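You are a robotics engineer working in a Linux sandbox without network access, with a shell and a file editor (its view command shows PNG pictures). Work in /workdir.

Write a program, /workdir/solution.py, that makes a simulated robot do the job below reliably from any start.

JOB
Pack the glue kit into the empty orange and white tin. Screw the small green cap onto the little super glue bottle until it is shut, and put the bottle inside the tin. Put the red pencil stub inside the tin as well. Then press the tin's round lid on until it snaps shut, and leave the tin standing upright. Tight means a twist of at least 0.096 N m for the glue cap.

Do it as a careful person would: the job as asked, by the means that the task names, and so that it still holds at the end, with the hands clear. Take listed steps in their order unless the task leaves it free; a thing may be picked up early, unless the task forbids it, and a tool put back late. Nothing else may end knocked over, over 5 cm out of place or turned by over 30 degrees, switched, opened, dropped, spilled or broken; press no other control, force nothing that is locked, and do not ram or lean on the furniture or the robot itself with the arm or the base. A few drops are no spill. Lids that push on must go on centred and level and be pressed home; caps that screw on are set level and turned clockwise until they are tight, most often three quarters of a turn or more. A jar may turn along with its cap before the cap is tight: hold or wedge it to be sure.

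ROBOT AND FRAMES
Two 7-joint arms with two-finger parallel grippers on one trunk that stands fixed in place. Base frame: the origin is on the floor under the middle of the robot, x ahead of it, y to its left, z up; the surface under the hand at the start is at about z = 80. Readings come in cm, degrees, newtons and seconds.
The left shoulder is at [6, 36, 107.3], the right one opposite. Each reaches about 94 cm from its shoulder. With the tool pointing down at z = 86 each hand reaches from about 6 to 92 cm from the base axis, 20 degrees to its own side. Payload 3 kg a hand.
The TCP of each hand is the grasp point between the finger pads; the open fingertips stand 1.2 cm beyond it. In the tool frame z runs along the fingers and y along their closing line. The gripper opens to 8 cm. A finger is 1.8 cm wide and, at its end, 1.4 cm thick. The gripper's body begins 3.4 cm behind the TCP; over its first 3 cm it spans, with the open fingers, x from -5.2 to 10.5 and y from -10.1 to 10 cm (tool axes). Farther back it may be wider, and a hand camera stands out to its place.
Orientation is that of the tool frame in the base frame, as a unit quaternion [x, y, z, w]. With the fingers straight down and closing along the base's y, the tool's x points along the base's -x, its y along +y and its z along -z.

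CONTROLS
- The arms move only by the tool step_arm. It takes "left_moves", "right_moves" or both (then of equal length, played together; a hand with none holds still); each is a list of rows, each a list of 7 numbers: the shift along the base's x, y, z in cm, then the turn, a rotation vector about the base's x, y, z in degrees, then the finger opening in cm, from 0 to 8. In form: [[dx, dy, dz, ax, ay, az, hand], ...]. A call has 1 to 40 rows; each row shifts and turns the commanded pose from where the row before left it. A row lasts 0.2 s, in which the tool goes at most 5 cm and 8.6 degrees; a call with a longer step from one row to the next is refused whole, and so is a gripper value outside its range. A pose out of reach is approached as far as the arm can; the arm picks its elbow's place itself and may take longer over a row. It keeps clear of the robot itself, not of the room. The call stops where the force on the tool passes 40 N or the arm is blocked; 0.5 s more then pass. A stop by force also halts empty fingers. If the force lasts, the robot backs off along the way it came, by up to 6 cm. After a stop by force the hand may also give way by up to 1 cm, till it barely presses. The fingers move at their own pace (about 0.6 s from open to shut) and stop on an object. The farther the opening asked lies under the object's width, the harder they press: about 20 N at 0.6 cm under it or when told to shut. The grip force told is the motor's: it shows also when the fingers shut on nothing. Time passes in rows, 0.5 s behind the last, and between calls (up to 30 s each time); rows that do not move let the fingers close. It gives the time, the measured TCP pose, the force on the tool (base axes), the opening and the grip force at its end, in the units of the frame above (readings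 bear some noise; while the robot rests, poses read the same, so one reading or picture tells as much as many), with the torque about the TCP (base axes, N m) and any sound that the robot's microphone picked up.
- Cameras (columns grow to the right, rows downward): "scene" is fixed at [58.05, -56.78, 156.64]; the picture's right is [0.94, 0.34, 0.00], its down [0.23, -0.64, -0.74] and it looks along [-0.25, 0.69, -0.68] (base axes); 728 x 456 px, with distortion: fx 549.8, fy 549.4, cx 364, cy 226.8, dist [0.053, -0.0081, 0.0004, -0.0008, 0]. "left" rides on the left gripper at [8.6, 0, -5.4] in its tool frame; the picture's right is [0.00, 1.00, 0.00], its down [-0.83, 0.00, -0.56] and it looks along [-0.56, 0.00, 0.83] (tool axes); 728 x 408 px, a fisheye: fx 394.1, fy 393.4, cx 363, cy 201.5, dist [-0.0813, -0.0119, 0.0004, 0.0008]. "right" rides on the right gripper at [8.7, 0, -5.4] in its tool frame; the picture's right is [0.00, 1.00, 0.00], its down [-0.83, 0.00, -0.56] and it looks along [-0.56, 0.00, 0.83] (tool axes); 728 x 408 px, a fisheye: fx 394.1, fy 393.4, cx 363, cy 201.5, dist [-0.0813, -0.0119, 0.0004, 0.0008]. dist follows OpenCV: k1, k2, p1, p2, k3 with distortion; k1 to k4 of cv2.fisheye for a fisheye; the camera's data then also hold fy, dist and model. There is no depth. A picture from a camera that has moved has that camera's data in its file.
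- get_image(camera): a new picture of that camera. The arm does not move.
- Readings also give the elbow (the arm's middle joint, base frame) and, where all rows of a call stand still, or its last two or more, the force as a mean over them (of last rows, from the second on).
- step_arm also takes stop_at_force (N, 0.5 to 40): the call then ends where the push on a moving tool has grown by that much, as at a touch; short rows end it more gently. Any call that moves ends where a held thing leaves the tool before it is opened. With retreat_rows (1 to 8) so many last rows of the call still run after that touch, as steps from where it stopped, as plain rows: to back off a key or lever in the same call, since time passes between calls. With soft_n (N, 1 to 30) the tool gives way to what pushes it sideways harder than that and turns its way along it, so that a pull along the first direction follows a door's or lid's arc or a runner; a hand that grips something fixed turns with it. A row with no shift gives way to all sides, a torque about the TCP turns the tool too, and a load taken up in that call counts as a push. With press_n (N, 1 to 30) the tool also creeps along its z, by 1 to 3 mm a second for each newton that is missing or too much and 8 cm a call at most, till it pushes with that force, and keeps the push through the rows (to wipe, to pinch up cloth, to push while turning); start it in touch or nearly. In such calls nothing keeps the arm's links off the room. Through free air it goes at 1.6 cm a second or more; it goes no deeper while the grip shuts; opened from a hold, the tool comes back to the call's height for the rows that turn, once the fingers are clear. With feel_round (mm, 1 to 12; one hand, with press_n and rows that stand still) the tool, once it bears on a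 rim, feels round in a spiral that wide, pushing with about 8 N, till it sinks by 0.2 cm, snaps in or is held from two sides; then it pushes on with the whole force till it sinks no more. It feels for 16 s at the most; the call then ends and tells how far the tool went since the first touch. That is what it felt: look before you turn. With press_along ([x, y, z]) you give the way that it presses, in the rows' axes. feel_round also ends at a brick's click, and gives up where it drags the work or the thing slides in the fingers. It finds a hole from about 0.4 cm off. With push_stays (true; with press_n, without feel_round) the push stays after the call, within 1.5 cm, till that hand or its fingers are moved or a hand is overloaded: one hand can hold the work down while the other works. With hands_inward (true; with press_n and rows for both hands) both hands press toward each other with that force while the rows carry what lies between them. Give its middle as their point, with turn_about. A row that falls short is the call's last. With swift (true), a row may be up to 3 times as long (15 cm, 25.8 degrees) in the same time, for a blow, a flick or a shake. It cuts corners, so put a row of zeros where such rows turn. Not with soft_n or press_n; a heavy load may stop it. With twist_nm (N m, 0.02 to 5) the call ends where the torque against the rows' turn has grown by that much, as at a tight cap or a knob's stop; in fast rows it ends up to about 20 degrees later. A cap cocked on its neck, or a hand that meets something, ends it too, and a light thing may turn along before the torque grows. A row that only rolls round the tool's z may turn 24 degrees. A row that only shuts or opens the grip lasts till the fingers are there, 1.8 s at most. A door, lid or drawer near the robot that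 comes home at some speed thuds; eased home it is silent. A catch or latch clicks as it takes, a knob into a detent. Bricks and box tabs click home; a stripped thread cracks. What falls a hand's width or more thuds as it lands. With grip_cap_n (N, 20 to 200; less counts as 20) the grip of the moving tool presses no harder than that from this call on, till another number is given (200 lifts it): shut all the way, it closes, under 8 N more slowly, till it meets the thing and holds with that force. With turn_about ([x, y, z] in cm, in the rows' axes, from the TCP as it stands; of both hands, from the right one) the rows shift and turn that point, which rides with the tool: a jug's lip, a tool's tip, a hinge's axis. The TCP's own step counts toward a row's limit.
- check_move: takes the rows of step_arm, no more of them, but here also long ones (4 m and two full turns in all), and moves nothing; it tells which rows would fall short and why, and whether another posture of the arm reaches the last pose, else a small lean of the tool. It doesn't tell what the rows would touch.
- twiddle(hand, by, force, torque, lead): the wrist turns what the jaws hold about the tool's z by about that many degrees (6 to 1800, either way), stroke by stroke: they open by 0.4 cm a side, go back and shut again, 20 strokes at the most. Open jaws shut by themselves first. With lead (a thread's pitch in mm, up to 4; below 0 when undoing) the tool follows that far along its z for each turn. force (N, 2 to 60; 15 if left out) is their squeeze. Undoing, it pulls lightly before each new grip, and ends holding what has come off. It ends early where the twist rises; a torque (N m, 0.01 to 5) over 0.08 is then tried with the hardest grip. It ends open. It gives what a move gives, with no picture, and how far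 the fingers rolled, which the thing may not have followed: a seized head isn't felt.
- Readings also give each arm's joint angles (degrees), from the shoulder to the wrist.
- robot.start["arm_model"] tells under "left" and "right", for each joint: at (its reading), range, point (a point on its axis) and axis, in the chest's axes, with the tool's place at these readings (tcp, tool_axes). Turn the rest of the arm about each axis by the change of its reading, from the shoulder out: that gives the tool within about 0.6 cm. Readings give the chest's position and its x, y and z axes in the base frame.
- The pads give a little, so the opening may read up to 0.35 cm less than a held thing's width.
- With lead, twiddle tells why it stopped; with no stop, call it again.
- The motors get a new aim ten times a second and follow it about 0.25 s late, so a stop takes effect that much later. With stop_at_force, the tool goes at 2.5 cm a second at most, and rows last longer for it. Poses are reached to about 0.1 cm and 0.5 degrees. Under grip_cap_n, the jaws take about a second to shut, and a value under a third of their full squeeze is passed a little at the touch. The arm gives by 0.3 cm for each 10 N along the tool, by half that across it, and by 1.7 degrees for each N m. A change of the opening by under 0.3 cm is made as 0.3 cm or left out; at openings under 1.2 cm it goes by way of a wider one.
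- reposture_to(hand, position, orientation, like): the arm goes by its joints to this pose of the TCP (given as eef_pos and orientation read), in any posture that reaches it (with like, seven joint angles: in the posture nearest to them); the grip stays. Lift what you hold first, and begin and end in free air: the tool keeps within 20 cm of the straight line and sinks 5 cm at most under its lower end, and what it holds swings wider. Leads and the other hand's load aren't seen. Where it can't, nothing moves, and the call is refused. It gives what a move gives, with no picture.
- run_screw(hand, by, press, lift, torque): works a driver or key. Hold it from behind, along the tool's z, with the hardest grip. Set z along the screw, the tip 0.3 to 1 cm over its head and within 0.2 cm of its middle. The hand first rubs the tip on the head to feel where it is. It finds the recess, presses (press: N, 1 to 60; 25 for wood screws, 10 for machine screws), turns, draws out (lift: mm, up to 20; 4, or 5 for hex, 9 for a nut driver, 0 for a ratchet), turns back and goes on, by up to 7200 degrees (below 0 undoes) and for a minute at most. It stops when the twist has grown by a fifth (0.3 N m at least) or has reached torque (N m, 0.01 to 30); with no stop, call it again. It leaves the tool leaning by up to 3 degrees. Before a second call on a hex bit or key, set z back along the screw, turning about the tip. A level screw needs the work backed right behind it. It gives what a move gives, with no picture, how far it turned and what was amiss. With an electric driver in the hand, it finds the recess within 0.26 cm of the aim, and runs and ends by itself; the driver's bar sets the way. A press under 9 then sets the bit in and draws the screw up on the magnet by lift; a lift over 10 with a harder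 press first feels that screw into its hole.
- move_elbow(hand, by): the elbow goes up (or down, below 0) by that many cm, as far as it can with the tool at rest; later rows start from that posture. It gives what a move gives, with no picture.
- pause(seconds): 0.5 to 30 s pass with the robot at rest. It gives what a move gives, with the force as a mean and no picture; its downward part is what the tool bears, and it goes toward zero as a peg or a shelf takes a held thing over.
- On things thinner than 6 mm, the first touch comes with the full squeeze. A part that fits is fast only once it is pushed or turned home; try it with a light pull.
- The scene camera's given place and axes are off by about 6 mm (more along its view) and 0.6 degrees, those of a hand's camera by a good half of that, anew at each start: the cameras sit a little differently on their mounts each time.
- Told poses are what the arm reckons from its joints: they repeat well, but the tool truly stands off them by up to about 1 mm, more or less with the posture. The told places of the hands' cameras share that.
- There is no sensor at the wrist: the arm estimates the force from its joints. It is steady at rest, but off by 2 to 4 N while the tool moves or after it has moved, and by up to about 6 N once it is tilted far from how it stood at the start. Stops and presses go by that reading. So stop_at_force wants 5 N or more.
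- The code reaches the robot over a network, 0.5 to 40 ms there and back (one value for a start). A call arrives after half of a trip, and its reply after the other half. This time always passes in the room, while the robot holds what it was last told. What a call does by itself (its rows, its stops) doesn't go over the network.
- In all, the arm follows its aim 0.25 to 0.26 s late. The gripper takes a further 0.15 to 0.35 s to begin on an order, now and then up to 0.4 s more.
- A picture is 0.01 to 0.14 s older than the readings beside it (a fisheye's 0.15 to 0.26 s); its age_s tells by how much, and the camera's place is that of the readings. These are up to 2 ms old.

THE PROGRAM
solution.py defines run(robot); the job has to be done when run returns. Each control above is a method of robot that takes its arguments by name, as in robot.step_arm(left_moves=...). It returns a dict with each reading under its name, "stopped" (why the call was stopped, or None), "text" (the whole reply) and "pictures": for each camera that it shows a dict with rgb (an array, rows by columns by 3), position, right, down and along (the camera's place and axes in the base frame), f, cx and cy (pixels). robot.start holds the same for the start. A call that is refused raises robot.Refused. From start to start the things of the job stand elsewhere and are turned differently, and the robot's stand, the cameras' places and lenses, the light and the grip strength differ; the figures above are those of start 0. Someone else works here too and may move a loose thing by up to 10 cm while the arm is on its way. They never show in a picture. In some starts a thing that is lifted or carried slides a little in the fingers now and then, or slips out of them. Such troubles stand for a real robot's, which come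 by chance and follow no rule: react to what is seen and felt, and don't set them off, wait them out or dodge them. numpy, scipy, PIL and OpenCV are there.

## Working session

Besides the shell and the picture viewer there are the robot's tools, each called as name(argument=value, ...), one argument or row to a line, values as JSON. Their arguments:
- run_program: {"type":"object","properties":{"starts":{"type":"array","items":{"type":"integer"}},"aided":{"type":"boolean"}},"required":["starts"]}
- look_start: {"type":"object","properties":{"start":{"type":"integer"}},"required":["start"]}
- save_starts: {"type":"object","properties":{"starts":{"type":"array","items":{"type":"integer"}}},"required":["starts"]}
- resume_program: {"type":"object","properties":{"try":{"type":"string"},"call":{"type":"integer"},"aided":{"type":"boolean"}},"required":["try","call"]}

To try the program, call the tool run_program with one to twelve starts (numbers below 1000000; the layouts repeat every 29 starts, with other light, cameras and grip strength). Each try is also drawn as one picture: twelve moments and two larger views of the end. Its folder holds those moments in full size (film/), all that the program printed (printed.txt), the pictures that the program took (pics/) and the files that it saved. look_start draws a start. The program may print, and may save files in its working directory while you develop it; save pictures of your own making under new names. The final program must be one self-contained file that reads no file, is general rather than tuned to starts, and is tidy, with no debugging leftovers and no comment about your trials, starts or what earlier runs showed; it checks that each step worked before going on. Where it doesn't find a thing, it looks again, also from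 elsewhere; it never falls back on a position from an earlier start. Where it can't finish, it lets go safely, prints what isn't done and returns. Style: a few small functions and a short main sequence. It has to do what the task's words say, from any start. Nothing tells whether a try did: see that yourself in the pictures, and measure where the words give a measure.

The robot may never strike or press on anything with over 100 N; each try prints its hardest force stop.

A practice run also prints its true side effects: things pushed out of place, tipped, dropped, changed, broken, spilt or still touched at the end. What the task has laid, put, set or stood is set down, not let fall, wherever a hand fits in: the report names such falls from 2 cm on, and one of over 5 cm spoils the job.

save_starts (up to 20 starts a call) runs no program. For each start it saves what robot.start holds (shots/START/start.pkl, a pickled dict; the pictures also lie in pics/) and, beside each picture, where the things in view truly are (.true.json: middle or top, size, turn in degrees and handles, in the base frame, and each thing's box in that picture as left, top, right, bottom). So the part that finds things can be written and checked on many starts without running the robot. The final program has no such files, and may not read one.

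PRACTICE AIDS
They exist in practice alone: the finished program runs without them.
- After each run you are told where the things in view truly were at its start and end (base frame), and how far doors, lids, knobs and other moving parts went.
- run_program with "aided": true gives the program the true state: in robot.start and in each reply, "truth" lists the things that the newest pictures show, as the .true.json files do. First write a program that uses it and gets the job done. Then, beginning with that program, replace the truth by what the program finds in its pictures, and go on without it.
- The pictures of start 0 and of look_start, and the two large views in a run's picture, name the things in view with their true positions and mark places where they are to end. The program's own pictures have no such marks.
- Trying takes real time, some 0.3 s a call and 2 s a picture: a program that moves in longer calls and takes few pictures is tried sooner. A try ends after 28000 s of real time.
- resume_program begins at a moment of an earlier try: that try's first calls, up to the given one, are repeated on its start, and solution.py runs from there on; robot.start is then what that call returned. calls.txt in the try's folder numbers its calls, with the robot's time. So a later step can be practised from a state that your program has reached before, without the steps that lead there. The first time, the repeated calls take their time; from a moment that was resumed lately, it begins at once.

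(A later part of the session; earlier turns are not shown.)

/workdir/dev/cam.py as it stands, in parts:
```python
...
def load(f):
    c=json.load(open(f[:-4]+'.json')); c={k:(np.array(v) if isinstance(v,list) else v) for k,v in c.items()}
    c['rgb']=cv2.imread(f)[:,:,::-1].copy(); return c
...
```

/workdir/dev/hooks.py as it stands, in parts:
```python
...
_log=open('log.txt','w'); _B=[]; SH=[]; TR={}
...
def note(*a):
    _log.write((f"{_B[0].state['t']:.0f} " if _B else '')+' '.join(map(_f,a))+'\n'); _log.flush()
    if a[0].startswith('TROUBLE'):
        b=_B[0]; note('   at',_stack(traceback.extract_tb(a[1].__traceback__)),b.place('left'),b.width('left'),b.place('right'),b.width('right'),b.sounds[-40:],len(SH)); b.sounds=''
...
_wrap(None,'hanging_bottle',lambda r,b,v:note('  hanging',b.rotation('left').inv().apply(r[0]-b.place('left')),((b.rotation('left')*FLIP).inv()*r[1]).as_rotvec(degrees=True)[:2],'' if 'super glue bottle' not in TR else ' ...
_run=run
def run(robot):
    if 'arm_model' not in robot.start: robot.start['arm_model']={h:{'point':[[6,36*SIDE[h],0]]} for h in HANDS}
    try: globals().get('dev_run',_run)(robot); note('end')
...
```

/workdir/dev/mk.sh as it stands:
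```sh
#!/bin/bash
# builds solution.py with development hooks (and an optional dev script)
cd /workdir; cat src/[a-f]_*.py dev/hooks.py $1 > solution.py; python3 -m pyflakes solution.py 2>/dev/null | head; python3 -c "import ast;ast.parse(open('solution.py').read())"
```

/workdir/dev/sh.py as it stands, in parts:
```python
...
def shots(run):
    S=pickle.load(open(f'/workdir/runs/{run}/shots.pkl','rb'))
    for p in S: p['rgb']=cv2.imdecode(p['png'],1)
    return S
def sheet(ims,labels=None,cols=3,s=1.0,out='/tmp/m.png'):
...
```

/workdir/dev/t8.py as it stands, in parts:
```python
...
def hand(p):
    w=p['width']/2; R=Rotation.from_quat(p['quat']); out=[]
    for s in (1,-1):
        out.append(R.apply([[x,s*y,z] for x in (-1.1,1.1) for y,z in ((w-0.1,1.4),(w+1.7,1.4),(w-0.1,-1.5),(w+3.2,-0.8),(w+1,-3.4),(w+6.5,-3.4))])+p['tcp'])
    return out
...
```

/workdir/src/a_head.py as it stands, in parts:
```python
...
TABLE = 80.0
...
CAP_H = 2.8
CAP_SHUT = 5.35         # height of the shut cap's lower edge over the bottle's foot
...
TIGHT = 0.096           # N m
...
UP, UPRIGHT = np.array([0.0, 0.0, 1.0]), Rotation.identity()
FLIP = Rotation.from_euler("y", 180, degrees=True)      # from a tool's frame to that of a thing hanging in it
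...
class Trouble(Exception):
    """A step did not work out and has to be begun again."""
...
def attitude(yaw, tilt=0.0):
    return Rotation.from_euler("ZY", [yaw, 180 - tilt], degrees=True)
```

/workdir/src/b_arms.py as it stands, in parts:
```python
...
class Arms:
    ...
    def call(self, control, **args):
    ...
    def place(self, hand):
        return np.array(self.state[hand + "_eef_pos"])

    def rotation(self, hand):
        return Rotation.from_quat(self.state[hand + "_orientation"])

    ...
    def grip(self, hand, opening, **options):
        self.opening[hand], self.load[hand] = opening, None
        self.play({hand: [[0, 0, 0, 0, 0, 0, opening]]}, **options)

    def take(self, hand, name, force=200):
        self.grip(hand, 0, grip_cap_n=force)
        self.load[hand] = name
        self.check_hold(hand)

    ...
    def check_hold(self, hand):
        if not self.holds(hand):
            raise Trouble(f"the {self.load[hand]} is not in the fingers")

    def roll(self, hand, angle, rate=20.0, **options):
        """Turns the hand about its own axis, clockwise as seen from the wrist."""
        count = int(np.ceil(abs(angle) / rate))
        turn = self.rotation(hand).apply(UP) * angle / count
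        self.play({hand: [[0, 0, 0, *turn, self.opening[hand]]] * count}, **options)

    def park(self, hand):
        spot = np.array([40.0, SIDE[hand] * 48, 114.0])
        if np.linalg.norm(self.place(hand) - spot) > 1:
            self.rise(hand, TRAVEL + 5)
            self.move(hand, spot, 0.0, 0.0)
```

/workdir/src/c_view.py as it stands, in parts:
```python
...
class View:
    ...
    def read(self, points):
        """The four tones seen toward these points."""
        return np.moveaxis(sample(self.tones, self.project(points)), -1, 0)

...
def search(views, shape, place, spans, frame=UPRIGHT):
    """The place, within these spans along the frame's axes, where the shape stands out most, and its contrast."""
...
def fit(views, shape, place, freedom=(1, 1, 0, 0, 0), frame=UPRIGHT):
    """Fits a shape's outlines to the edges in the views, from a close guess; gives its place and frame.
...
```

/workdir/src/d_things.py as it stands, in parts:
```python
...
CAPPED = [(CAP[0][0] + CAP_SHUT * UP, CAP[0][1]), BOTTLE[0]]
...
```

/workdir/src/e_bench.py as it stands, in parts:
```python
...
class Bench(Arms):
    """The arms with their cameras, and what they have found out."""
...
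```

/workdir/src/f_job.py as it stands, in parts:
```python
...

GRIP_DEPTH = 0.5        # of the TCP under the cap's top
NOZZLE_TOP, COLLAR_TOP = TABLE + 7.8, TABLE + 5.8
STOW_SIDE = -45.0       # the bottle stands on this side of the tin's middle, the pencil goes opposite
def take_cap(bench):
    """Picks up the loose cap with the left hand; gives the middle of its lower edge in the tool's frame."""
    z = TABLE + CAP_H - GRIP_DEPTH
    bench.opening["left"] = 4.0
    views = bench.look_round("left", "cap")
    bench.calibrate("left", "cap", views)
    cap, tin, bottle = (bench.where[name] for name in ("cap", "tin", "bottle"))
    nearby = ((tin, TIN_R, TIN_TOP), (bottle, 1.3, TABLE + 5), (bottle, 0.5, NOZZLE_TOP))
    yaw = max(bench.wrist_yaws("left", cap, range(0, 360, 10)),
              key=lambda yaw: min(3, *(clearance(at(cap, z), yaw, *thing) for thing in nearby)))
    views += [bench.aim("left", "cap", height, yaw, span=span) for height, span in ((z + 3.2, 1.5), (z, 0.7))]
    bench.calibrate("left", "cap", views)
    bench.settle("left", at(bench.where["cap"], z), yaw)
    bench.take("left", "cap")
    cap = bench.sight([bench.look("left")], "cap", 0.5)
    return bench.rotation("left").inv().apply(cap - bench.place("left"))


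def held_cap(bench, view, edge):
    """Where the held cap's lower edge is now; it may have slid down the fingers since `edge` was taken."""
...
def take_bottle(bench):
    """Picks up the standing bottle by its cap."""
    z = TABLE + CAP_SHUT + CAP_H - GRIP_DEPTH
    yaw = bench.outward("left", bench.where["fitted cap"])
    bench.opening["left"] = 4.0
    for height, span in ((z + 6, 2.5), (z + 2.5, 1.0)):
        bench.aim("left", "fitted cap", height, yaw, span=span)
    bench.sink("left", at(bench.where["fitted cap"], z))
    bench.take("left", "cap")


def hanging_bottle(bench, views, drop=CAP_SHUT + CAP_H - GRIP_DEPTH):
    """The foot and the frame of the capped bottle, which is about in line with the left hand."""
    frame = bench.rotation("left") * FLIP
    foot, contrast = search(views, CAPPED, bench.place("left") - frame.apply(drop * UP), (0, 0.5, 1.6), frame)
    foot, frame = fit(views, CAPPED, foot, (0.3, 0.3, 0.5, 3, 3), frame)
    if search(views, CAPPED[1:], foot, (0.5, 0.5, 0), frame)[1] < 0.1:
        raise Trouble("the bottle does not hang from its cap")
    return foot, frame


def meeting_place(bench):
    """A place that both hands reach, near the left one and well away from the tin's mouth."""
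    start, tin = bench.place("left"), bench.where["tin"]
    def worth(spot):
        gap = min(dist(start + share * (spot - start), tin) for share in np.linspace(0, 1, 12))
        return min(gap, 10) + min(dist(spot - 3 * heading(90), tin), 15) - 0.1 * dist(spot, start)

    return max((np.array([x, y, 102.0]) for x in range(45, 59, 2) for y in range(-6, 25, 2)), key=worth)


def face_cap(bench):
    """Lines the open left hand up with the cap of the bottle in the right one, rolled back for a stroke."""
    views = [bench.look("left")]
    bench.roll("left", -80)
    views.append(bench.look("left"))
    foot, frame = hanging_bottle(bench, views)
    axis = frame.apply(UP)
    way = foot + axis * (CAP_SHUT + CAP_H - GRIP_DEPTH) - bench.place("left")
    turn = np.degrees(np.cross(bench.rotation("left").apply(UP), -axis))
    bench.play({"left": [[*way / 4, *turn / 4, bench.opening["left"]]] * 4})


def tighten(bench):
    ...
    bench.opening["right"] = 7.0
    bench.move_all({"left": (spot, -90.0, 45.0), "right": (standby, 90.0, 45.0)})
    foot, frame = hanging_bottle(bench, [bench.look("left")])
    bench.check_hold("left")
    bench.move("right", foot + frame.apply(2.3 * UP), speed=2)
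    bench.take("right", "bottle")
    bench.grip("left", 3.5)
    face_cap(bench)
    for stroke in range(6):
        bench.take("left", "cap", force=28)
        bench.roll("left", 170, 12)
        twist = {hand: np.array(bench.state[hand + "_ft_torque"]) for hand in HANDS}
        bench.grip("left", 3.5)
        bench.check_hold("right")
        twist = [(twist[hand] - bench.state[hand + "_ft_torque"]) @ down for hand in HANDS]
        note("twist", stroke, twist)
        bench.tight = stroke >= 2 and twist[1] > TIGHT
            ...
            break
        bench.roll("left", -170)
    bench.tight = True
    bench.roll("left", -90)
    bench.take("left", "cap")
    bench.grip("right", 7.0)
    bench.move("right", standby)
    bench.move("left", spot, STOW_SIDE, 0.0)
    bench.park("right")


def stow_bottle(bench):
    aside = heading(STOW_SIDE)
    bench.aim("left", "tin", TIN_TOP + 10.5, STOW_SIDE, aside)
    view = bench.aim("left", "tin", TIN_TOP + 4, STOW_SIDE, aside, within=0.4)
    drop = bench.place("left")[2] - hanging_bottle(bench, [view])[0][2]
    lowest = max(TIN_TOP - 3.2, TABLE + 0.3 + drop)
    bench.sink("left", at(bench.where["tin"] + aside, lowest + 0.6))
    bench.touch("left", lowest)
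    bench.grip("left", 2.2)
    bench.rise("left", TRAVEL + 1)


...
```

View /tmp/m.png

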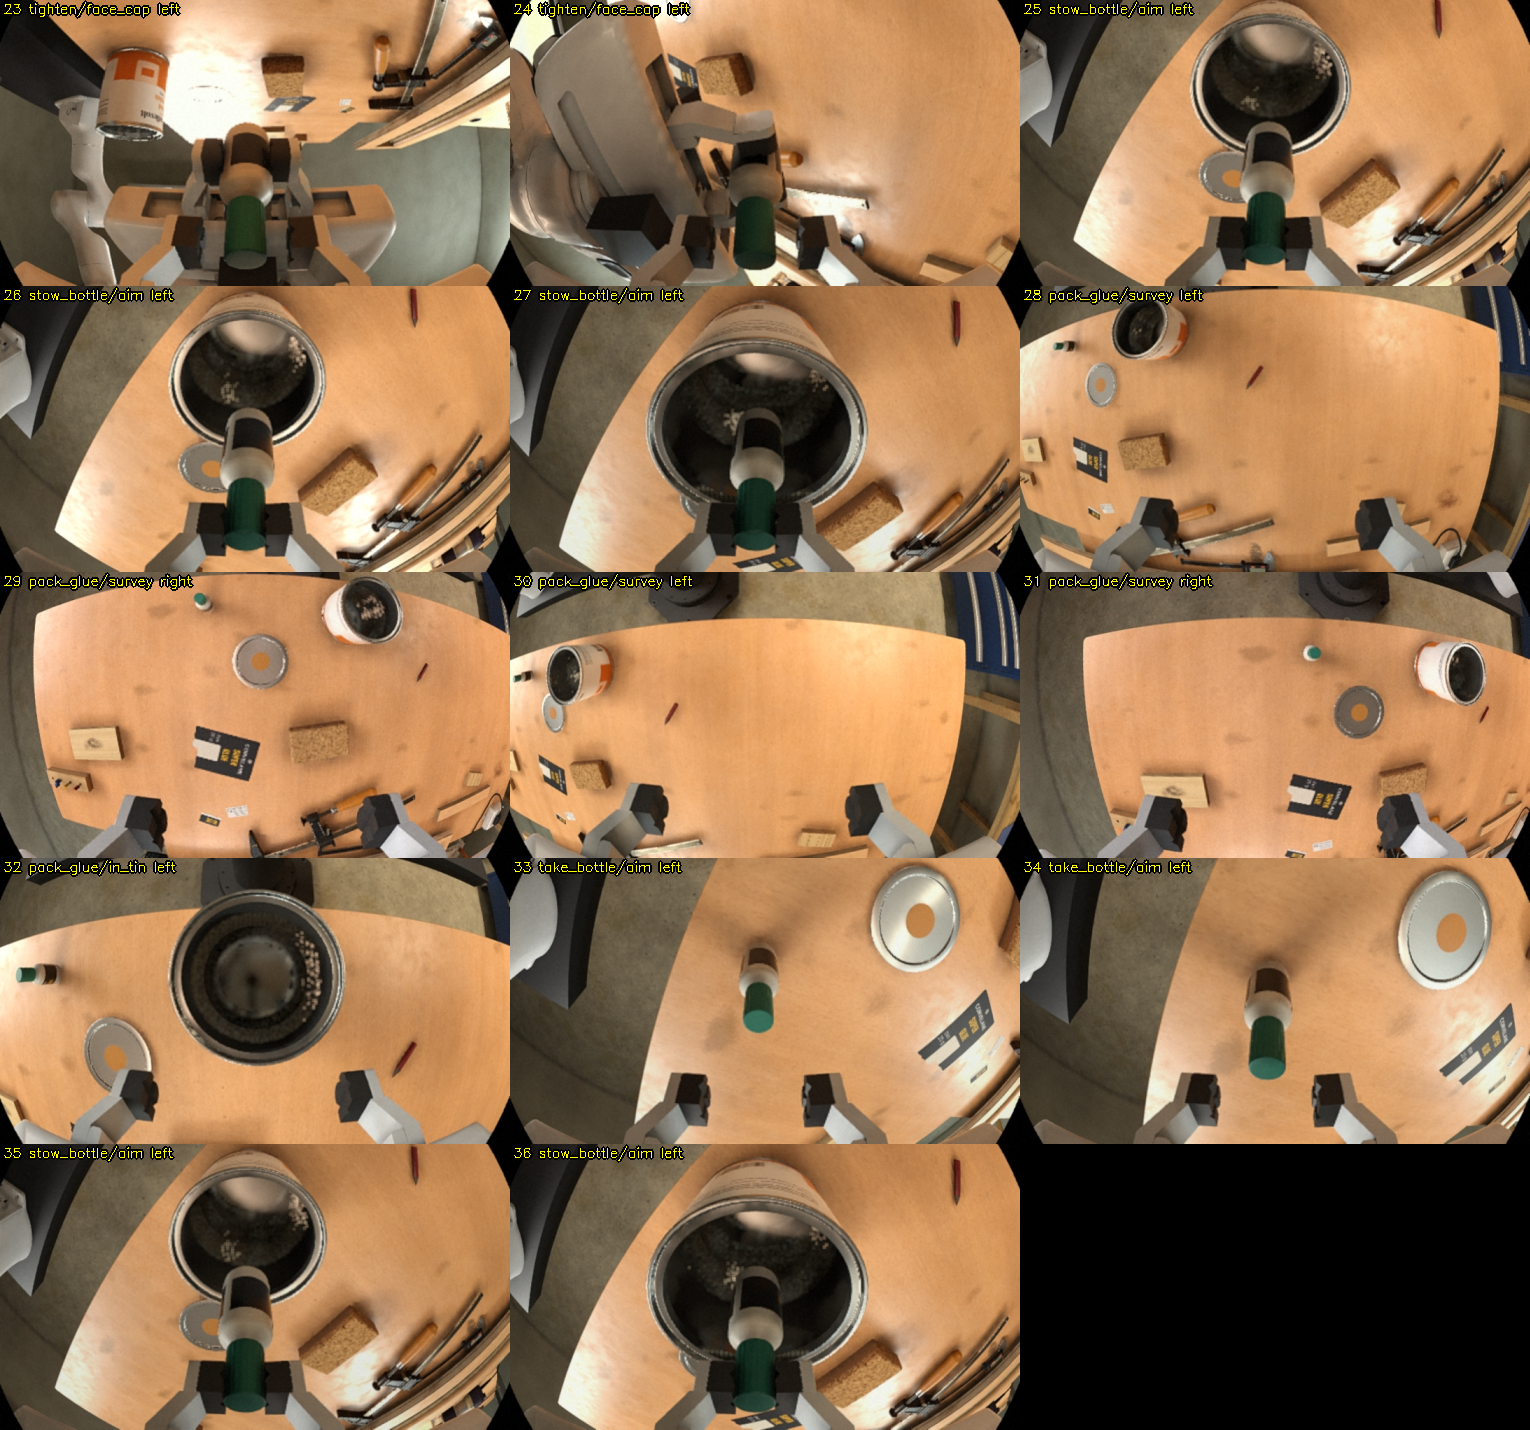

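```bash
cd /workdir && sed -n 95,122p runs/024_start0/calls.txt | cut -c1-150
cat > dev/e11.py <<'E'

def dev_run(robot):
    b=Bench(robot); b.opening={'left':3.5,'right':0}; b.load['right']='bottle'
    def rep(r):
        note(r['text'][:0]); _log.write(r['text'][:900]+'\n')
        r=b.call('get_image',camera='left'); T={t['name']:t for t in r['truth']}
        _log.write(str({k:(T[k].get('turn'),T[k].get('turn_deg'),T[k].get('yaw')) for k in T if 'glue' in k})+'\n'+str(T.get('glue cap'))+'\n'+str(T.get('super glue bottle'))+'\n\n')
    for k in range(3):
        rep(b.call('twiddle',hand='left',by=500,force=20,torque=0.12,lead=1.5))
E
dev/mk.sh dev/e11.py
```

```text
95 113.2 s step_arm
96 116.9 s step_arm
97 117.9 s pause
98 117.9 s get_image
99 119.8 s step_arm
100 121.3 s step_arm
101 122.2 s step_arm
102 123.2 s pause
103 123.2 s get_image
104 124.5 s step_arm
105 125.6 s pause
106 125.6 s get_image
107 127.0 s step_arm
108 128.2 s step_arm
109 133.0 s step_arm
110 134.1 s step_arm
111 136.4 s step_arm
112 137.5 s step_arm
113 141.2 s step_arm
114 142.3 s step_arm
115 144.6 s step_arm
116 145.7 s step_arm
117 149.2 s step_arm
118 150.5 s step_arm
119 152.0 s step_arm
120 153.1 s step_arm
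121 154.4 s step_arm
122 155.5 s step_arm
```

resume_program(
  try="runs/024_start0",
  call=107,
  aided=true,
)

```text
start 0: the program ran to its end; ended at 174 s after 6 calls; force stops 0; side effects: super glue is still touched; picture: runs/025_start0/film.png
truly, at the start (base frame, cm): super glue bottle middle [59.0, 43.9, 83.9], turned 48.0 degrees; wood varnish tin middle [38.9, -1.5, 85.8], turned 120.0 degrees; pencil stub middle [48.5, 16.2, 80.4], turned -35.0 degrees; glue cap middle [52.0, 30.0, 81.4], turned -90.0 degrees; sanding block middle [62.5, -7.0, 81.5], turned -82.0 degrees; lid middle [48.0, -18.0, 80.2], turned -90.0 degrees
truly, at the end (base frame, cm): super glue bottle middle [56.9, 21.2, 99.3], turned 33.0 degrees; wood varnish tin middle [38.9, -1.5, 85.8], turned 120.0 degrees; pencil stub middle [48.5, 16.2, 80.4], turned -35.0 degrees; glue cap middle [57.0, 23.3, 101.3], turned 37.0 degrees; bar clamp screw handle middle [76.4, 2.1, 81.3], turned to 0.0 degrees (shut -432.0, open 4032.0); sanding block middle [62.5, -7.0, 81.5], turned -82.0 degrees; pine spacer block middle [76.5, 45.0, 80.9], turned -10.0 degrees; caliper slider middle [91.3, 15.2, 80.8], slid to 0.0 (shut 0.0, open 15.0); bar clamp clutch lever middle [83.1, -2.9, 81.3], turned to -0.0 degrees (shut 0.0, open 14.0); digital caliper middle [90.4, 8.1, 80.4], turned -89.0 degrees; bar clamp jaw middle [84.6, -4.1, 81.3], slid to 12.25 (shut 3.0, open 32.5); clamping batten middle [84.5, 45.0, 80.9], turned -84.0 degrees; bar clamp pad middle [80.6, -8.6, 81.3], slid to 0.0 (shut -0.3, open 2.8); lid middle [48.0, -18.0, 80.2], turned -90.0 degrees
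truly, parts that move: bar clamp screw handle turns from -432 (shut) to 4032 (open) degrees: 0 at the start, 0 to 0 on the way, 0 at the end; bar clamp pad slides from -3 (shut) to 28 (open) mm: 0 at the start, 0 to 0 on the way, 0 at the end; bar clamp clutch lever turns from 0 (shut) to 14 (open) degrees: -0 at the start, -0 to -0 on the way, -0 at the end; bar clamp jaw slides from 30 (shut) to 325 (open) mm: 122.5 at the start, 122.5 to 122.5 on the way, 122.5 at the end; caliper slider slides from 0 (shut) to 150 (open) mm: 0 at the start, 0 to 0 on the way, 0 at the end
```

```bash
cd /workdir && cat runs/025_start0/log.txt
```

```text
152 
t: 151.9
left_eef_pos: [56.88, 23.95, 102.02]
left_orientation: [-0.228, 0.895, -0.371, -0.094]
left_force: [1.1, 0.5, -1.1]
left_mean force: [1.14, 0.58, -1.19]
left_ft_torque: [-0.24, 0.0, -0.54]
left_grip_width: 2.58
left_grip_force: 0.0
left_joint angles: [-20.6, 1.2, 21.5, 129.8, 52.9, 61.6, -2.2]
left_elbow: [14.91, 36.09, 138.72]
right_eef_pos: [56.93, 20.25, 98.23]
right_orientation: [-0.653, 0.654, 0.271, 0.27]
right_force: [2.3, -2.0, -0.7]
right_mean force: [2.44, -1.98, -0.59]
right_ft_torque: [0.08, 0.42, 0.26]
right_grip_width: 2.47
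right_grip_force: 19.4
right_joint angles: [46.0, 32.2, -1.4, 94.7, 62.9, 35.0, -92.9]
right_elbow: [22.69, -19.01, 129.61]
chest position: [0.01, 0.01, 107.3]
chest axes: [[1.0, 0.0, 0.0], [0.0, 1.0, 0.0], [0.0, 0.0, 1.0]]
fingers rolled: 170.0
strokes: 4
stopped: the twist at the wrist rose to the torque asked for
{'super glue bottle': (None, None, 33.0), 'glue cap': (None, None, 45.0)}
{'name': 'glue cap', 'centre': [57.0, 23.3, 101.3], 'size': [1.6, 1.6, 2.8], 'yaw': 45.0, 'tilt': 46, 'foot_top_z': [99.5, 103.1]}
{'name': 'super glue bottle', 'centre': [56.9, 21.2, 99.3], 'size': [2.6, 2.6, 7.8], 'yaw': 33.0, 'tilt': 46, 'foot_top_z': [95.3, 103.3]}

163 
t: 163.1
left_eef_pos: [56.89, 23.96, 102.05]
left_orientation: [-0.193, 0.904, -0.374, -0.08]
left_force: [1.3, 0.1, -2.7]
left_mean force: [1.24, 0.25, -2.77]
left_ft_torque: [-0.38, 0.15, -0.34]
left_grip_width: 2.58
left_grip_force: 0.1
left_joint angles: [-20.4, 1.3, 21.3, 129.6, 52.7, 61.8, -6.6]
left_elbow: [14.91, 36.09, 138.72]
right_eef_pos: [56.93, 20.25, 98.23]
right_orientation: [-0.653, 0.654, 0.271, 0.27]
right_force: [2.3, -2.6, -1.0]
right_mean force: [2.23, -2.65, -0.87]
right_ft_torque: [0.12, 0.41, 0.18]
right_grip_width: 2.47
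right_grip_force: 20.1
right_joint angles: [46.0, 32.2, -1.4, 94.7, 62.9, 35.0, -92.9]
right_elbow: [22.69, -19.01, 129.61]
chest position: [0.01, 0.01, 107.3]
chest axes: [[1.0, 0.0, 0.0], [0.0, 1.0, 0.0], [0.0, 0.0, 1.0]]
fingers rolled: 2.0
strokes: 2
stopped: the twist at the wrist rose to the torque asked for
{'super glue bottle': (None, None, 33.0), 'glue cap': (None, None, 40.0)}
{'name': 'glue cap', 'centre': [57.0, 23.3, 101.3], 'size': [1.6, 1.6, 2.8], 'yaw': 40.0, 'tilt': 45, 'foot_top_z': [99.5, 103.1]}
{'name': 'super glue bottle', 'centre': [56.9, 21.2, 99.3], 'size': [2.6, 2.6, 7.8], 'yaw': 33.0, 'tilt': 45, 'foot_top_z': [95.3, 103.3]}

174 
t: 174.3
left_eef_pos: [56.93, 23.99, 102.04]
left_orientation: [-0.16, 0.91, -0.377, -0.066]
left_force: [-0.4, 0.5, 0.3]
left_mean force: [-0.29, 0.42, 0.21]
left_ft_torque: [-0.07, -0.13, -0.29]
left_grip_width: 2.58
left_grip_force: 0.1
left_joint angles: [-20.1, 1.3, 21.1, 129.6, 52.8, 61.6, -10.8]
left_elbow: [14.91, 36.09, 138.72]
right_eef_pos: [56.93, 20.25, 98.23]
right_orientation: [-0.653, 0.654, 0.271, 0.27]
right_force: [1.9, -2.2, -1.9]
right_mean force: [1.93, -2.26, -1.95]
right_ft_torque: [0.07, 0.28, 0.18]
right_grip_width: 2.47
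right_grip_force: 20.3
right_joint angles: [46.0, 32.2, -1.4, 94.7, 62.9, 35.0, -92.9]
right_elbow: [22.69, -19.01, 129.61]
chest position: [0.01, 0.01, 107.3]
chest axes: [[1.0, 0.0, 0.0], [0.0, 1.0, 0.0], [0.0, 0.0, 1.0]]
fingers rolled: 2.0
strokes: 2
stopped: the twist at the wrist rose to the torque asked for
{'super glue bottle': (None, None, 33.0), 'glue cap': (None, None, 37.0)}
{'name': 'glue cap', 'centre': [57.0, 23.3, 101.3], 'size': [1.6, 1.6, 2.8], 'yaw': 37.0, 'tilt': 45, 'foot_top_z': [99.5, 103.1]}
{'name': 'super glue bottle', 'centre': [56.9, 21.2, 99.3], 'size': [2.6, 2.6, 7.8], 'yaw': 33.0, 'tilt': 45, 'foot_top_z': [95.3, 103.3]}

174 end
```

```bash
cd /workdir && cat > dev/e11.py <<'E'

def dev_run(robot):
    b=Bench(robot); b.opening={'left':3.5,'right':0}; b.load['right']='bottle'
    def rep(tag,r):
        note(tag,r['text'].split('chest axes')[1].split('\n',1)[-1].replace('\n',' | '),b.state['left_joint angles'][6],b.sounds)
        r=b.call('get_image',camera='left'); T={t['name']:t for t in r['truth']}
        note('   ',[T[k]['yaw'] for k in ('glue cap','super glue bottle')],T['glue cap']['centre'],T['super glue bottle']['centre'])
    for tq in (0.06,0.1,0.1,0.14,0.14,0.2,0.2,0.3):
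        rep(f'tw {tq}',b.call('twiddle',hand='left',by=500,force=20,torque=tq,lead=1.5))
    for k in range(2):
        b.take('left','cap',force=28); b.roll('left',60,12); b.grip('left',3.5); rep('manual',b.state)
E
dev/mk.sh dev/e11.py
```

```text
(no output)
```

resume_program(
  try="runs/024_start0",
  call=107,
  aided=true,
)

```text
start 0: the program ran to its end; ended at 304 s after 24 calls; force stops 0; side effects: super glue is still touched; picture: runs/026_start0/film.png
truly, at the start (base frame, cm): super glue bottle middle [59.0, 43.9, 83.9], turned 48.0 degrees; wood varnish tin middle [38.9, -1.5, 85.8], turned 120.0 degrees; pencil stub middle [48.5, 16.2, 80.4], turned -35.0 degrees; glue cap middle [52.0, 30.0, 81.4], turned -90.0 degrees; sanding block middle [62.5, -7.0, 81.5], turned -82.0 degrees; lid middle [48.0, -18.0, 80.2], turned -90.0 degrees
truly, at the end (base frame, cm): super glue bottle middle [56.9, 21.2, 99.3], turned 32.0 degrees; wood varnish tin middle [38.9, -1.5, 85.8], turned 120.0 degrees; pencil stub middle [48.5, 16.2, 80.4], turned -35.0 degrees; glue cap middle [57.0, 23.2, 101.3], turned 36.0 degrees; bar clamp screw handle middle [76.4, 2.1, 81.3], turned to 0.0 degrees (shut -432.0, open 4032.0); sanding block middle [62.5, -7.0, 81.5], turned -82.0 degrees; pine spacer block middle [76.5, 45.0, 80.9], turned -10.0 degrees; caliper power button middle [90.5, 17.0, 81.6], slid to -0.0 (shut 0.0, open 0.1); caliper zero button middle [90.5, 14.7, 81.6], slid to -0.0 (shut 0.0, open 0.1); caliper slider middle [91.3, 15.2, 80.8], slid to 0.0 (shut 0.0, open 15.0); bar clamp clutch lever middle [83.1, -2.9, 81.3], turned to -0.0 degrees (shut 0.0, open 14.0); digital caliper middle [90.4, 8.1, 80.4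], turned -89.0 degrees; bar clamp jaw middle [84.6, -4.1, 81.3], slid to 12.25 (shut 3.0, open 32.5); clamping batten middle [84.5, 45.0, 80.9], turned -84.0 degrees; bar clamp pad middle [80.6, -8.6, 81.3], slid to 0.0 (shut -0.3, open 2.8); lid middle [48.0, -18.0, 80.2], turned -90.0 degrees
truly, parts that move: bar clamp screw handle turns from -432 (shut) to 4032 (open) degrees: 0 at the start, 0 to 0 on the way, 0 at the end; caliper slider slides from 0 (shut) to 150 (open) mm: 0 at the start, 0 to 0 on the way, 0 at the end; bar clamp clutch lever turns from 0 (shut) to 14 (open) degrees: -0 at the start, -0 to -0 on the way, -0 at the end; bar clamp jaw slides from 30 (shut) to 325 (open) mm: 122.5 at the start, 122.5 to 122.5 on the way, 122.5 at the end; bar clamp pad slides from -3 (shut) to 28 (open) mm: 0 at the start, 0 to 0 on the way, 0 at the end; caliper power button slides from 0 (shut) to 1 (open) mm: -0 at the start, -0 to -0 on the way, -0 at the end; caliper zero button slides from 0 (shut) to 1 (open) mm: -0 at the start, -0 to -0 on the way, -0 at the end
```

```bash
cd /workdir && cat runs/026_start0/log.txt
```

```text
151 tw 0.06 fingers rolled: 158.0 | strokes: 4 | stopped: the twist at the wrist rose to the torque asked for -22.40 
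151     [57.0, 33.0] [57.0, 23.3, 101.3] [56.9, 21.2, 99.3]
162 tw 0.1 fingers rolled: 1.0 | strokes: 2 | stopped: the twist at the wrist rose to the torque asked for -29.60 
162     [46.0, 33.0] [57.0, 23.3, 101.3] [56.9, 21.2, 99.3]
173 tw 0.1 fingers rolled: 2.0 | strokes: 2 | stopped: the twist at the wrist rose to the torque asked for -32.30 
173     [39.0, 33.0] [57.0, 23.3, 101.3] [56.9, 21.2, 99.3]
185 tw 0.14 fingers rolled: 2.0 | strokes: 2 | stopped: the twist at the wrist rose to the torque asked for -37.40 
185     [37.0, 33.0] [57.0, 23.3, 101.3] [56.9, 21.2, 99.3]
198 tw 0.14 fingers rolled: 23.0 | strokes: 2 | stopped: the twist at the wrist rose to the torque asked for -62.20 
198     [37.0, 33.0] [57.0, 23.3, 101.3] [56.9, 21.2, 99.3]
228 tw 0.2 fingers rolled: 186.0 | strokes: 4 | stopped: the twist at the wrist rose to the torque asked for -97.60 
228     [36.0, 33.0] [57.0, 23.3, 101.3] [56.9, 21.3, 99.3]
254 tw 0.2 fingers rolled: 94.0 | strokes: 4 | stopped: the twist at the wrist rose to the torque asked for -23.70 
254     [37.0, 33.0] [57.0, 23.3, 101.3] [56.9, 21.3, 99.3]
294 tw 0.3 fingers rolled: 500.0 | strokes: 6 -163.30 
294     [36.0, 32.0] [57.0, 23.3, 101.3] [56.9, 21.3, 99.3]
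300 manual : [[1.0, 0.0, 0.0], [0.0, 1.0, 0.0], [0.0, 0.0, 1.0]] -178.30 
300     [37.0, 33.0] [57.0, 23.3, 101.3] [56.9, 21.3, 99.3]
304 manual : [[1.0, 0.0, 0.0], [0.0, 1.0, 0.0], [0.0, 0.0, 1.0]] -208.60 
304     [36.0, 32.0] [57.0, 23.2, 101.3] [56.9, 21.2, 99.3]
304 end
```

```bash
cd /workdir && python3 - <<'E'
import re
s=open('src/f_job.py').read()
old=s[s.index('def hanging_bottle'):s.index('def meeting_place')]
new='''def hanging_bottle(bench, views):
    """The foot and the frame of the capped bottle, which is about in line with the left hand."""
    frame = bench.rotation("left") * FLIP
    foot = search(views, CAPPED, bench.place("left") - frame.apply(GRIP_HEIGHT * UP), (0, 0.5, 1.6), frame)[0]
    return fit(views, CAPPED, foot, (0.3, 0.3, 0.5, 3, 3), frame)


'''
s=s.replace(old,new)
s=s.replace('''GRIP_DEPTH = 0.5        # of the TCP under the cap's top
''','''CAP_GRIP = CAP_H - 0.5              # height of the TCP over the held cap's lower edge
GRIP_HEIGHT = CAP_SHUT + CAP_GRIP   # and over the foot of the capped bottle
''')
s=s.replace('z = TABLE + CAP_H - GRIP_DEPTH','z = TABLE + CAP_GRIP').replace('z = TABLE + CAP_SHUT + CAP_H - GRIP_DEPTH','z = TABLE + GRIP_HEIGHT').replace('(CAP_SHUT + CAP_H - GRIP_DEPTH)','GRIP_HEIGHT')
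old=s[s.index('    for stroke in range(6):'):s.index('    bench.take("left", "cap")\n    bench.grip("right", 7.0)')]
new='''    for strokes in (3, 2, 2):
        for _ in range(strokes):
            bench.take("left", "cap", force=28)
            bench.roll("left", 170, 12)
            bench.grip("left", 3.5)
            bench.check_hold("right")
            bench.roll("left", -170)
        bench.tight = "twist" in str(bench.call("twiddle", hand="left", by=90, torque=1.3 * TIGHT, lead=0.1)["stopped"])
        note("tight", bench.tight, bench.state["text"][-110:].replace("\\n", " | "))
        if bench.tight:
            break
    bench.roll("left", (bench.rotation("left").inv() * attitude(-90, 45)).as_rotvec(degrees=True)[2])
'''
s=s.replace(old,new)
s=s.replace('''    bench.park("right")


def stow_bottle''','''    bench.park("right")
    if not bench.tight:
        raise Trouble("the cap does not get tight")


def stow_bottle''')
s=s.replace('''    drop = bench.place("left")[2] - hanging_bottle(bench, [view])[0][2]
''','''    drop = bench.place("left")[2] - held_cap(bench, view, CAP_GRIP * UP)[2] + CAP_SHUT
''')
open('src/f_job.py','w').write(s)
h=open('dev/hooks.py').read()
h=h.replace("_run=run\n","_run=run\nattempt.__defaults__=(4,)\n")
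open('dev/hooks.py','w').write(h)
E
dev/mk.sh
```

```text
(no output)
```

run_program(
  starts=[58,62],
  aided=true,
)

```text
start 58: the program ran to its end; ended at 661 s after 444 calls; force stops 1, the hardest at 40 N; side effects: none; picture: runs/027_start58/film.png
truly, at the start (base frame, cm): super glue bottle middle [59.0, 43.9, 83.9], turned 48.0 degrees; wood varnish tin middle [38.9, -1.5, 85.8], turned 120.0 degrees; pencil stub middle [48.5, 16.2, 80.4], turned -35.0 degrees; glue cap middle [52.0, 30.0, 81.4], turned -90.0 degrees; sanding block middle [62.5, -7.0, 81.5], turned -82.0 degrees; lid middle [48.0, -18.0, 80.2], turned -90.0 degrees; bar clamp screw handle middle [76.4, 2.1, 81.3], turned to 0.0 degrees (shut -432.0, open 4032.0); bar clamp pad middle [80.6, -8.6, 81.3], slid to 0.0 (shut -0.3, open 2.8); torn glue card middle [65.6, -24.7, 80.0], turned -15.0 degrees
truly, at the end (base frame, cm): super glue bottle middle [42.4, 11.2, 84.4], turned -12.0 degrees; wood varnish tin middle [40.0, 11.7, 85.8], turned 116.0 degrees; maple test piece middle [64.0, -53.5, 80.9], turned -86.0 degrees
truly, parts that move: bar clamp screw handle turns from -432 (shut) to 4032 (open) degrees: 0 at the start, 0 to 0 on the way, 0 at the end; bar clamp pad slides from -3 (shut) to 28 (open) mm: 0 at the start, 0 to 0 on the way, 0 at the end; bar clamp clutch lever turns from 0 (shut) to 14 (open) degrees: -0 at the start, -0 to -0 on the way, -0 at the end; bar clamp jaw slides from 30 (shut) to 325 (open) mm: 122.5 at the start, 122.5 to 122.5 on the way, 122.5 at the end; caliper slider slides from 0 (shut) to 150 (open) mm: 0 at the start, 0 to 0 on the way, 0 at the end; caliper power button slides from 0 (shut) to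 1 (open) mm: -0 at the start, -0 to -0 on the way, -0 at the end; caliper zero button slides from 0 (shut) to 1 (open) mm: -0 at the start, -0 to -0 on the way, -0 at the end
Stopped because the tin is not where it was. Not done: the tin is not shut

start 62: the program ran to its end; ended at 404 s after 283 calls; force stops 1, the hardest at 40 N; side effects: none; picture: runs/027_start62/film.png
truly, at the start (base frame, cm): super glue bottle middle [59.7, 16.4, 83.9], turned 106.0 degrees; wood varnish tin middle [51.9, 0.4, 85.8], turned 174.0 degrees; pencil stub middle [42.2, -37.1, 80.4], turned -126.0 degrees; lid middle [48.0, -28.0, 80.2], turned -90.0 degrees; sanding block middle [62.5, -17.0, 81.5], turned -82.0 degrees; glue cap middle [52.0, 20.0, 81.4], turned -90.0 degrees; torn glue card middle [65.6, -34.7, 80.0], turned -15.0 degrees
truly, at the end (base frame, cm): wood varnish tin middle [52.1, 0.4, 85.8], turned 174.0 degrees; maple test piece middle [64.0, -63.5, 80.9], turned -86.0 degrees; torn glue card middle [65.6, -34.7, 80.0], turned -15.0 degrees
truly, parts that move: bar clamp screw handle turns from -432 (shut) to 4032 (open) degrees: 0 at the start, 0 to 0 on the way, 0 at the end; bar clamp pad slides from -3 (shut) to 28 (open) mm: 0 at the start, 0 to 0 on the way, 0 at the end; bar clamp clutch lever turns from 0 (shut) to 14 (open) degrees: -0 at the start, -0 to -0 on the way, -0 at the end; bar clamp jaw slides from 30 (shut) to 325 (open) mm: 122.5 at the start, 122.5 to 122.5 on the way, 122.5 at the end; caliper slider slides from 0 (shut) to 150 (open) mm: 0 at the start, 0 to 0 on the way, 0 at the end; caliper power button slides from 0 (shut) to 1 (open) mm: -0 at the start, -0 to -0 on the way, -0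 at the end; caliper zero button slides from 0 (shut) to 1 (open) mm: -0 at the start, -0 to -0 on the way, -0 at the end
```

```bash
cd /workdir; cat runs/027_start58/log.txt; echo; cat runs/027_start62/log.txt
```

```text
10 survey 4 call 10 lid [48, -18] 0.4
26 calib right [-0.13, 0.01, -0.37, 0.16, 0.15, -0.04] err [-0.07, -0.08, 0.0]
43 survey 11 call 31 tin [39, -2] 0.5; cap [52, 30] 0.0; bottle [59, 43] 0.7; pencil [48, 16] 0.5; lid [48, -18] 0.4
59 calib left [0.3, -0.13, 0.03, -0.1, -0.11, 0.4] err [0.07, 0.04, 0.0]
74 calib left [0.35, -0.1, 0.09, -0.24, 0.04, 0.38] err [0.06, 0.03, 0.0]
79 take left cap 1.60 21.80 call 59
92   held [-0.07, 0.04, 2.2] off [0.0, 0.02] err [0.05, -0.01, -0.02]
98   held [-0.1, 0.04, 2.2] off [-0.05, -0.01] err [-0.01, -0.0, -0.0]
105   held [-0.1, 0.02, 2.2] off [-0.05, 0.07] err [-0.06, 0.03, 0.05]
112   touch left True [59.03, 43.88, 87.98]
127   hanging [0.12, 0.08, 7.54] [0.19, 1.23] err [0.1, 0.16, 0.02]
130 take right bottle 2.44 21.70 call 110
135   hanging [0.03, 0.06, 7.47] [0.5, 1.16] err [-0.1, 0.21, 0.06]
172 tight True , [0.0, 0.0, 1.0]] | fingers rolled: 2.0 | strokes: 2 | stopped: the twist at the wrist rose to the torque asked for
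175 take left cap 1.58 22.20 call 132
196   held [-0.0, 0.03, 2.6] off [-19.05, -46.25] err [-0.0, 0.02, -0.0]
201   touch left False [39.59, -2.2, 88.51]
206 in_tin 0 True
226 survey 33 call 166 tin [39, -2] 0.5; pencil [48, 17] 1.1; lid [48, -18] 0.0
248   touch left True [48.12, 16.53, 81.25]
249 take left pencil 0.68 22.50 call 181
270 in_tin 1 True
283 survey 42 call 207 tin [39, -2] 0.5; lid [48, -18] 0.0
300 take right tin 0.40 22.10 call 219
308 tin moved [40.0, 11.6, 80.0] [39.98, 11.5, 80.0] err [-0.02, -0.2, 0.0]
320 calib right [-0.12, 0.03, -0.39, 0.13, 0.22, -0.2] err [-0.07, -0.08, 0.0]
352   touch left True [48.02, -6.47, 81.26]
354   touch right True [47.91, -29.62, 81.25]
378 TROUBLE the tin is not where it was
378    at shut_tin>lay_lid>sight [47.97, -4.05, 100.02] 8.00 [47.89, -32.08, 99.97] 7.96  54
398 survey 58 call 283 tin [40, 12] 0.1; lid [48, -18] 0.1
415 calib right [-0.13, -0.0, -0.33, 0.2, 0.2, -0.14] err [-0.04, -0.02, 0.0]
443   touch left True [48.02, -6.58, 81.26]
445   touch right True [47.89, -29.76, 81.25]
469 TROUBLE the tin is not where it was
469    at shut_tin>lay_lid>sight [47.96, -4.17, 99.99] 8.00 [47.89, -32.23, 99.98] 7.96  66
488 survey 70 call 338 tin [40, 11] 0.5; lid [48, -18] 0.2
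505 calib right [-0.14, 0.0, -0.38, 0.19, 0.15, -0.09] err [-0.07, -0.06, 0.0]
535   touch left True [47.9, -6.67, 81.24]
536   touch right True [47.91, -29.86, 81.27]
560 TROUBLE the tin is not where it was
560    at shut_tin>lay_lid>sight [47.93, -4.3, 99.92] 8.00 [47.87, -32.28, 99.91] 7.96  79
581 survey 83 call 396 tin [40, 11] 0.5; lid [48, -18] 0.1
598 calib right [-0.13, 0.08, -0.46, 0.06, 0.14, -0.04] err [-0.07, -0.1, 0.0]
629   touch left True [47.91, -6.66, 81.23]
631   touch right True [47.83, -29.84, 81.24]
655 TROUBLE the tin is not where it was
655    at shut_tin>lay_lid>sight [48.01, -4.18, 99.87] 8.00 [47.85, -32.25, 99.95] 7.96  92
661 end

9 survey 4 call 10 lid [48, -28] 0.0
24 calib right [0.01, -0.38, -0.19, 0.0, 0.0, -0.12] err [-0.07, 0.04, 0.0]
42 survey 11 call 31 tin [52, 0] 0.3; cap [52, 20] 0.0; bottle [60, 16] 0.1; pencil [43, -36] 1.3; lid [48, -28] 0.0
58 calib left [-0.07, 0.05, -0.18, -0.03, -0.02, 0.23] err [0.04, -0.03, 0.0]
76 calib left [-0.08, 0.04, -0.14, -0.04, -0.04, 0.24] err [0.03, -0.03, 0.0]
80 take left cap 1.56 31.20 call 59
89   held [-0.06, -0.02, 2.28] off [0.01, 0.07] err [0.02, 0.01, 0.02]
97   held [-0.02, -0.02, 2.25] off [0.02, -0.01] err [0.06, -0.02, 0.05]
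101   held [-0.05, -0.02, 2.3] off [-0.11, 0.03] err [0.01, -0.04, -0.04]
109   touch left True [59.73, 16.31, 87.83]
123   hanging [0.13, -0.02, 7.58] [-0.06, 1.04] err [0.02, 0.23, 0.04]
127 take right bottle 2.43 30.80 call 105
132   hanging [0.05, -0.0, 7.67] [1.16, 0.26] err [0.03, 0.19, 0.05]
169 tight True , [0.0, 0.0, 1.0]] | fingers rolled: 2.0 | strokes: 2 | stopped: the twist at the wrist rose to the torque asked for
172 take left cap 1.56 30.90 call 127
191   held [0.04, -0.01, 2.45] off [-6.64, -16.85] err [0.05, 0.05, -0.04]
196   touch left False [52.61, -0.31, 88.48]
201 in_tin 0 True
217 survey 32 call 161 tin [52, 0] 0.3; pencil [43, -36] 1.3; lid [48, -28] 0.0
239   touch right True [42.53, -36.47, 81.23]
241 TROUBLE a move ended early: stopped in row 1 (right hand): the force on the tool passed its limit at 40 N (the readings are from after the stop); the commanded pose is now the me
241    at pack_pencil>take_pencil>take>grip>play [40.02, 47.97, 114.06] 8.01 [42.52, -36.46, 81.24] 2.52  34
258 survey 38 call 189 tin [52, 0] 0.3; pencil [43, -36] 1.3; lid [48, -28] 0.0
277   touch right True [42.46, -36.32, 81.23]
279 take right pencil 0.66 31.00 call 204
295 in_tin 1 True
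309 survey 46 call 227 tin [52, 0] 0.3; lid [48, -28] 0.0
328 calib right [0.01, -0.35, -0.24, -0.04, 0.02, -0.29] err [-0.07, 0.05, 0.0]
358   touch left True [47.99, -16.25, 81.22]
359   touch right True [48.04, -39.42, 81.24]
371 lid over [-0.11, 0.03, -1.17] [0.17, -0.03, 0.0]
390 lid offset [0.14, 0.07, 0.0]
404 end
```

```bash
cd /workdir && ls -l --time-style=full-iso runs/027_start62 runs/027_start58 | cut -c30-; grep -n -i -A14 "def .*pencil" dev/p2.py | head -50; python3 - <<'E'
import sys; sys.path.insert(0,'dev')
from sh import *
S=shots('027_start58'); T=shots('027_start62')
ims=[S[i] for i in (42,43,44,45,49,50,51,52,53)]+[T[i] for i in range(len(T)-5,len(T))]+[S[28],S[37],T[41],T[33]]
sheet([p['rgb'] for p in ims],[p['tag']+' '+p['cam'] for p in ims],3,0.7)
E
```

```text
8941 1970-01-01 00:00:00.000000000 +0000 calls.txt
4096 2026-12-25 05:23:41.725897441 +0000 film
9893 1970-01-01 00:00:00.000000000 +0000 film.png
2900 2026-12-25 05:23:04.718290217 +0000 log.txt
2288 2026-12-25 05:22:38.609650613 +0000 pics
  75 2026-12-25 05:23:04.718290217 +0000 printed.txt
0076 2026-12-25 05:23:04.765897441 +0000 shots.pkl
2839 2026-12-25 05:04:14.087311422 +0000 solution.py



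5630 1970-01-01 00:00:00.000000000 +0000 calls.txt
4096 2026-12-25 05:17:22.941897441 +0000 film
6502 1970-01-01 00:00:00.000000000 +0000 film.png
2101 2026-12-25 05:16:58.770425954 +0000 log.txt
4096 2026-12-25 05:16:38.319716347 +0000 pics
   0 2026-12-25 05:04:15.389897441 +0000 printed.txt
8352 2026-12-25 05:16:58.801897441 +0000 shots.pkl
2839 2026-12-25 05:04:14.761896419 +0000 solution.py
90:def pencil(a):
91-    p=T('pencil'); h=min(HANDS,key=lambda h:max(dist(p,a.shoulder[h]),dist(T('tin'),a.shoulder[h]))); a.park(OTHER[h]); a.opening[h]=3
92-    ob=[(T('tin'),5.3,91.7)]
93-    yaw=best_yaw(a,h,at(p,81.4),ob,[TR[N['pencil']]['yaw']+k for k in (0,180)])
94-    look(a,h,'pencil',94,yaw); p=look(a,h,'pencil',85,yaw); a.move(h,at(p,81.4),speed=0.8); log('pencil grip',a.grip(h,0))
95-    a.rise(h,97); held(a,h,'pencil','pencil lifted')
96-    if not a.holds(h,0.7): raise Trouble('pencil lost')
97-    yaw=45.0; t=look(a,h,'tin',98,yaw); held(a,h,'pencil','pencil over tin')
98-    if not a.holds(h,0.7): raise Trouble('pencil lost')
99-    a.move(h,at(t[:2]-heading(-45)*0.9,89.9),speed=2); a.grip(h,1.6); a.rise(h,100)
100-    for y in (45.0,-45.0):
101-        a.move(h,at(t[:2]+heading(y)*5,100),y); shoot(a,h,'inside')
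102-    tr(a,'pencil','in tin'); tr(a,'bottle')
103-def lid(a):
104-    a.park('left'); a.opening['right']=8; h='right'
```

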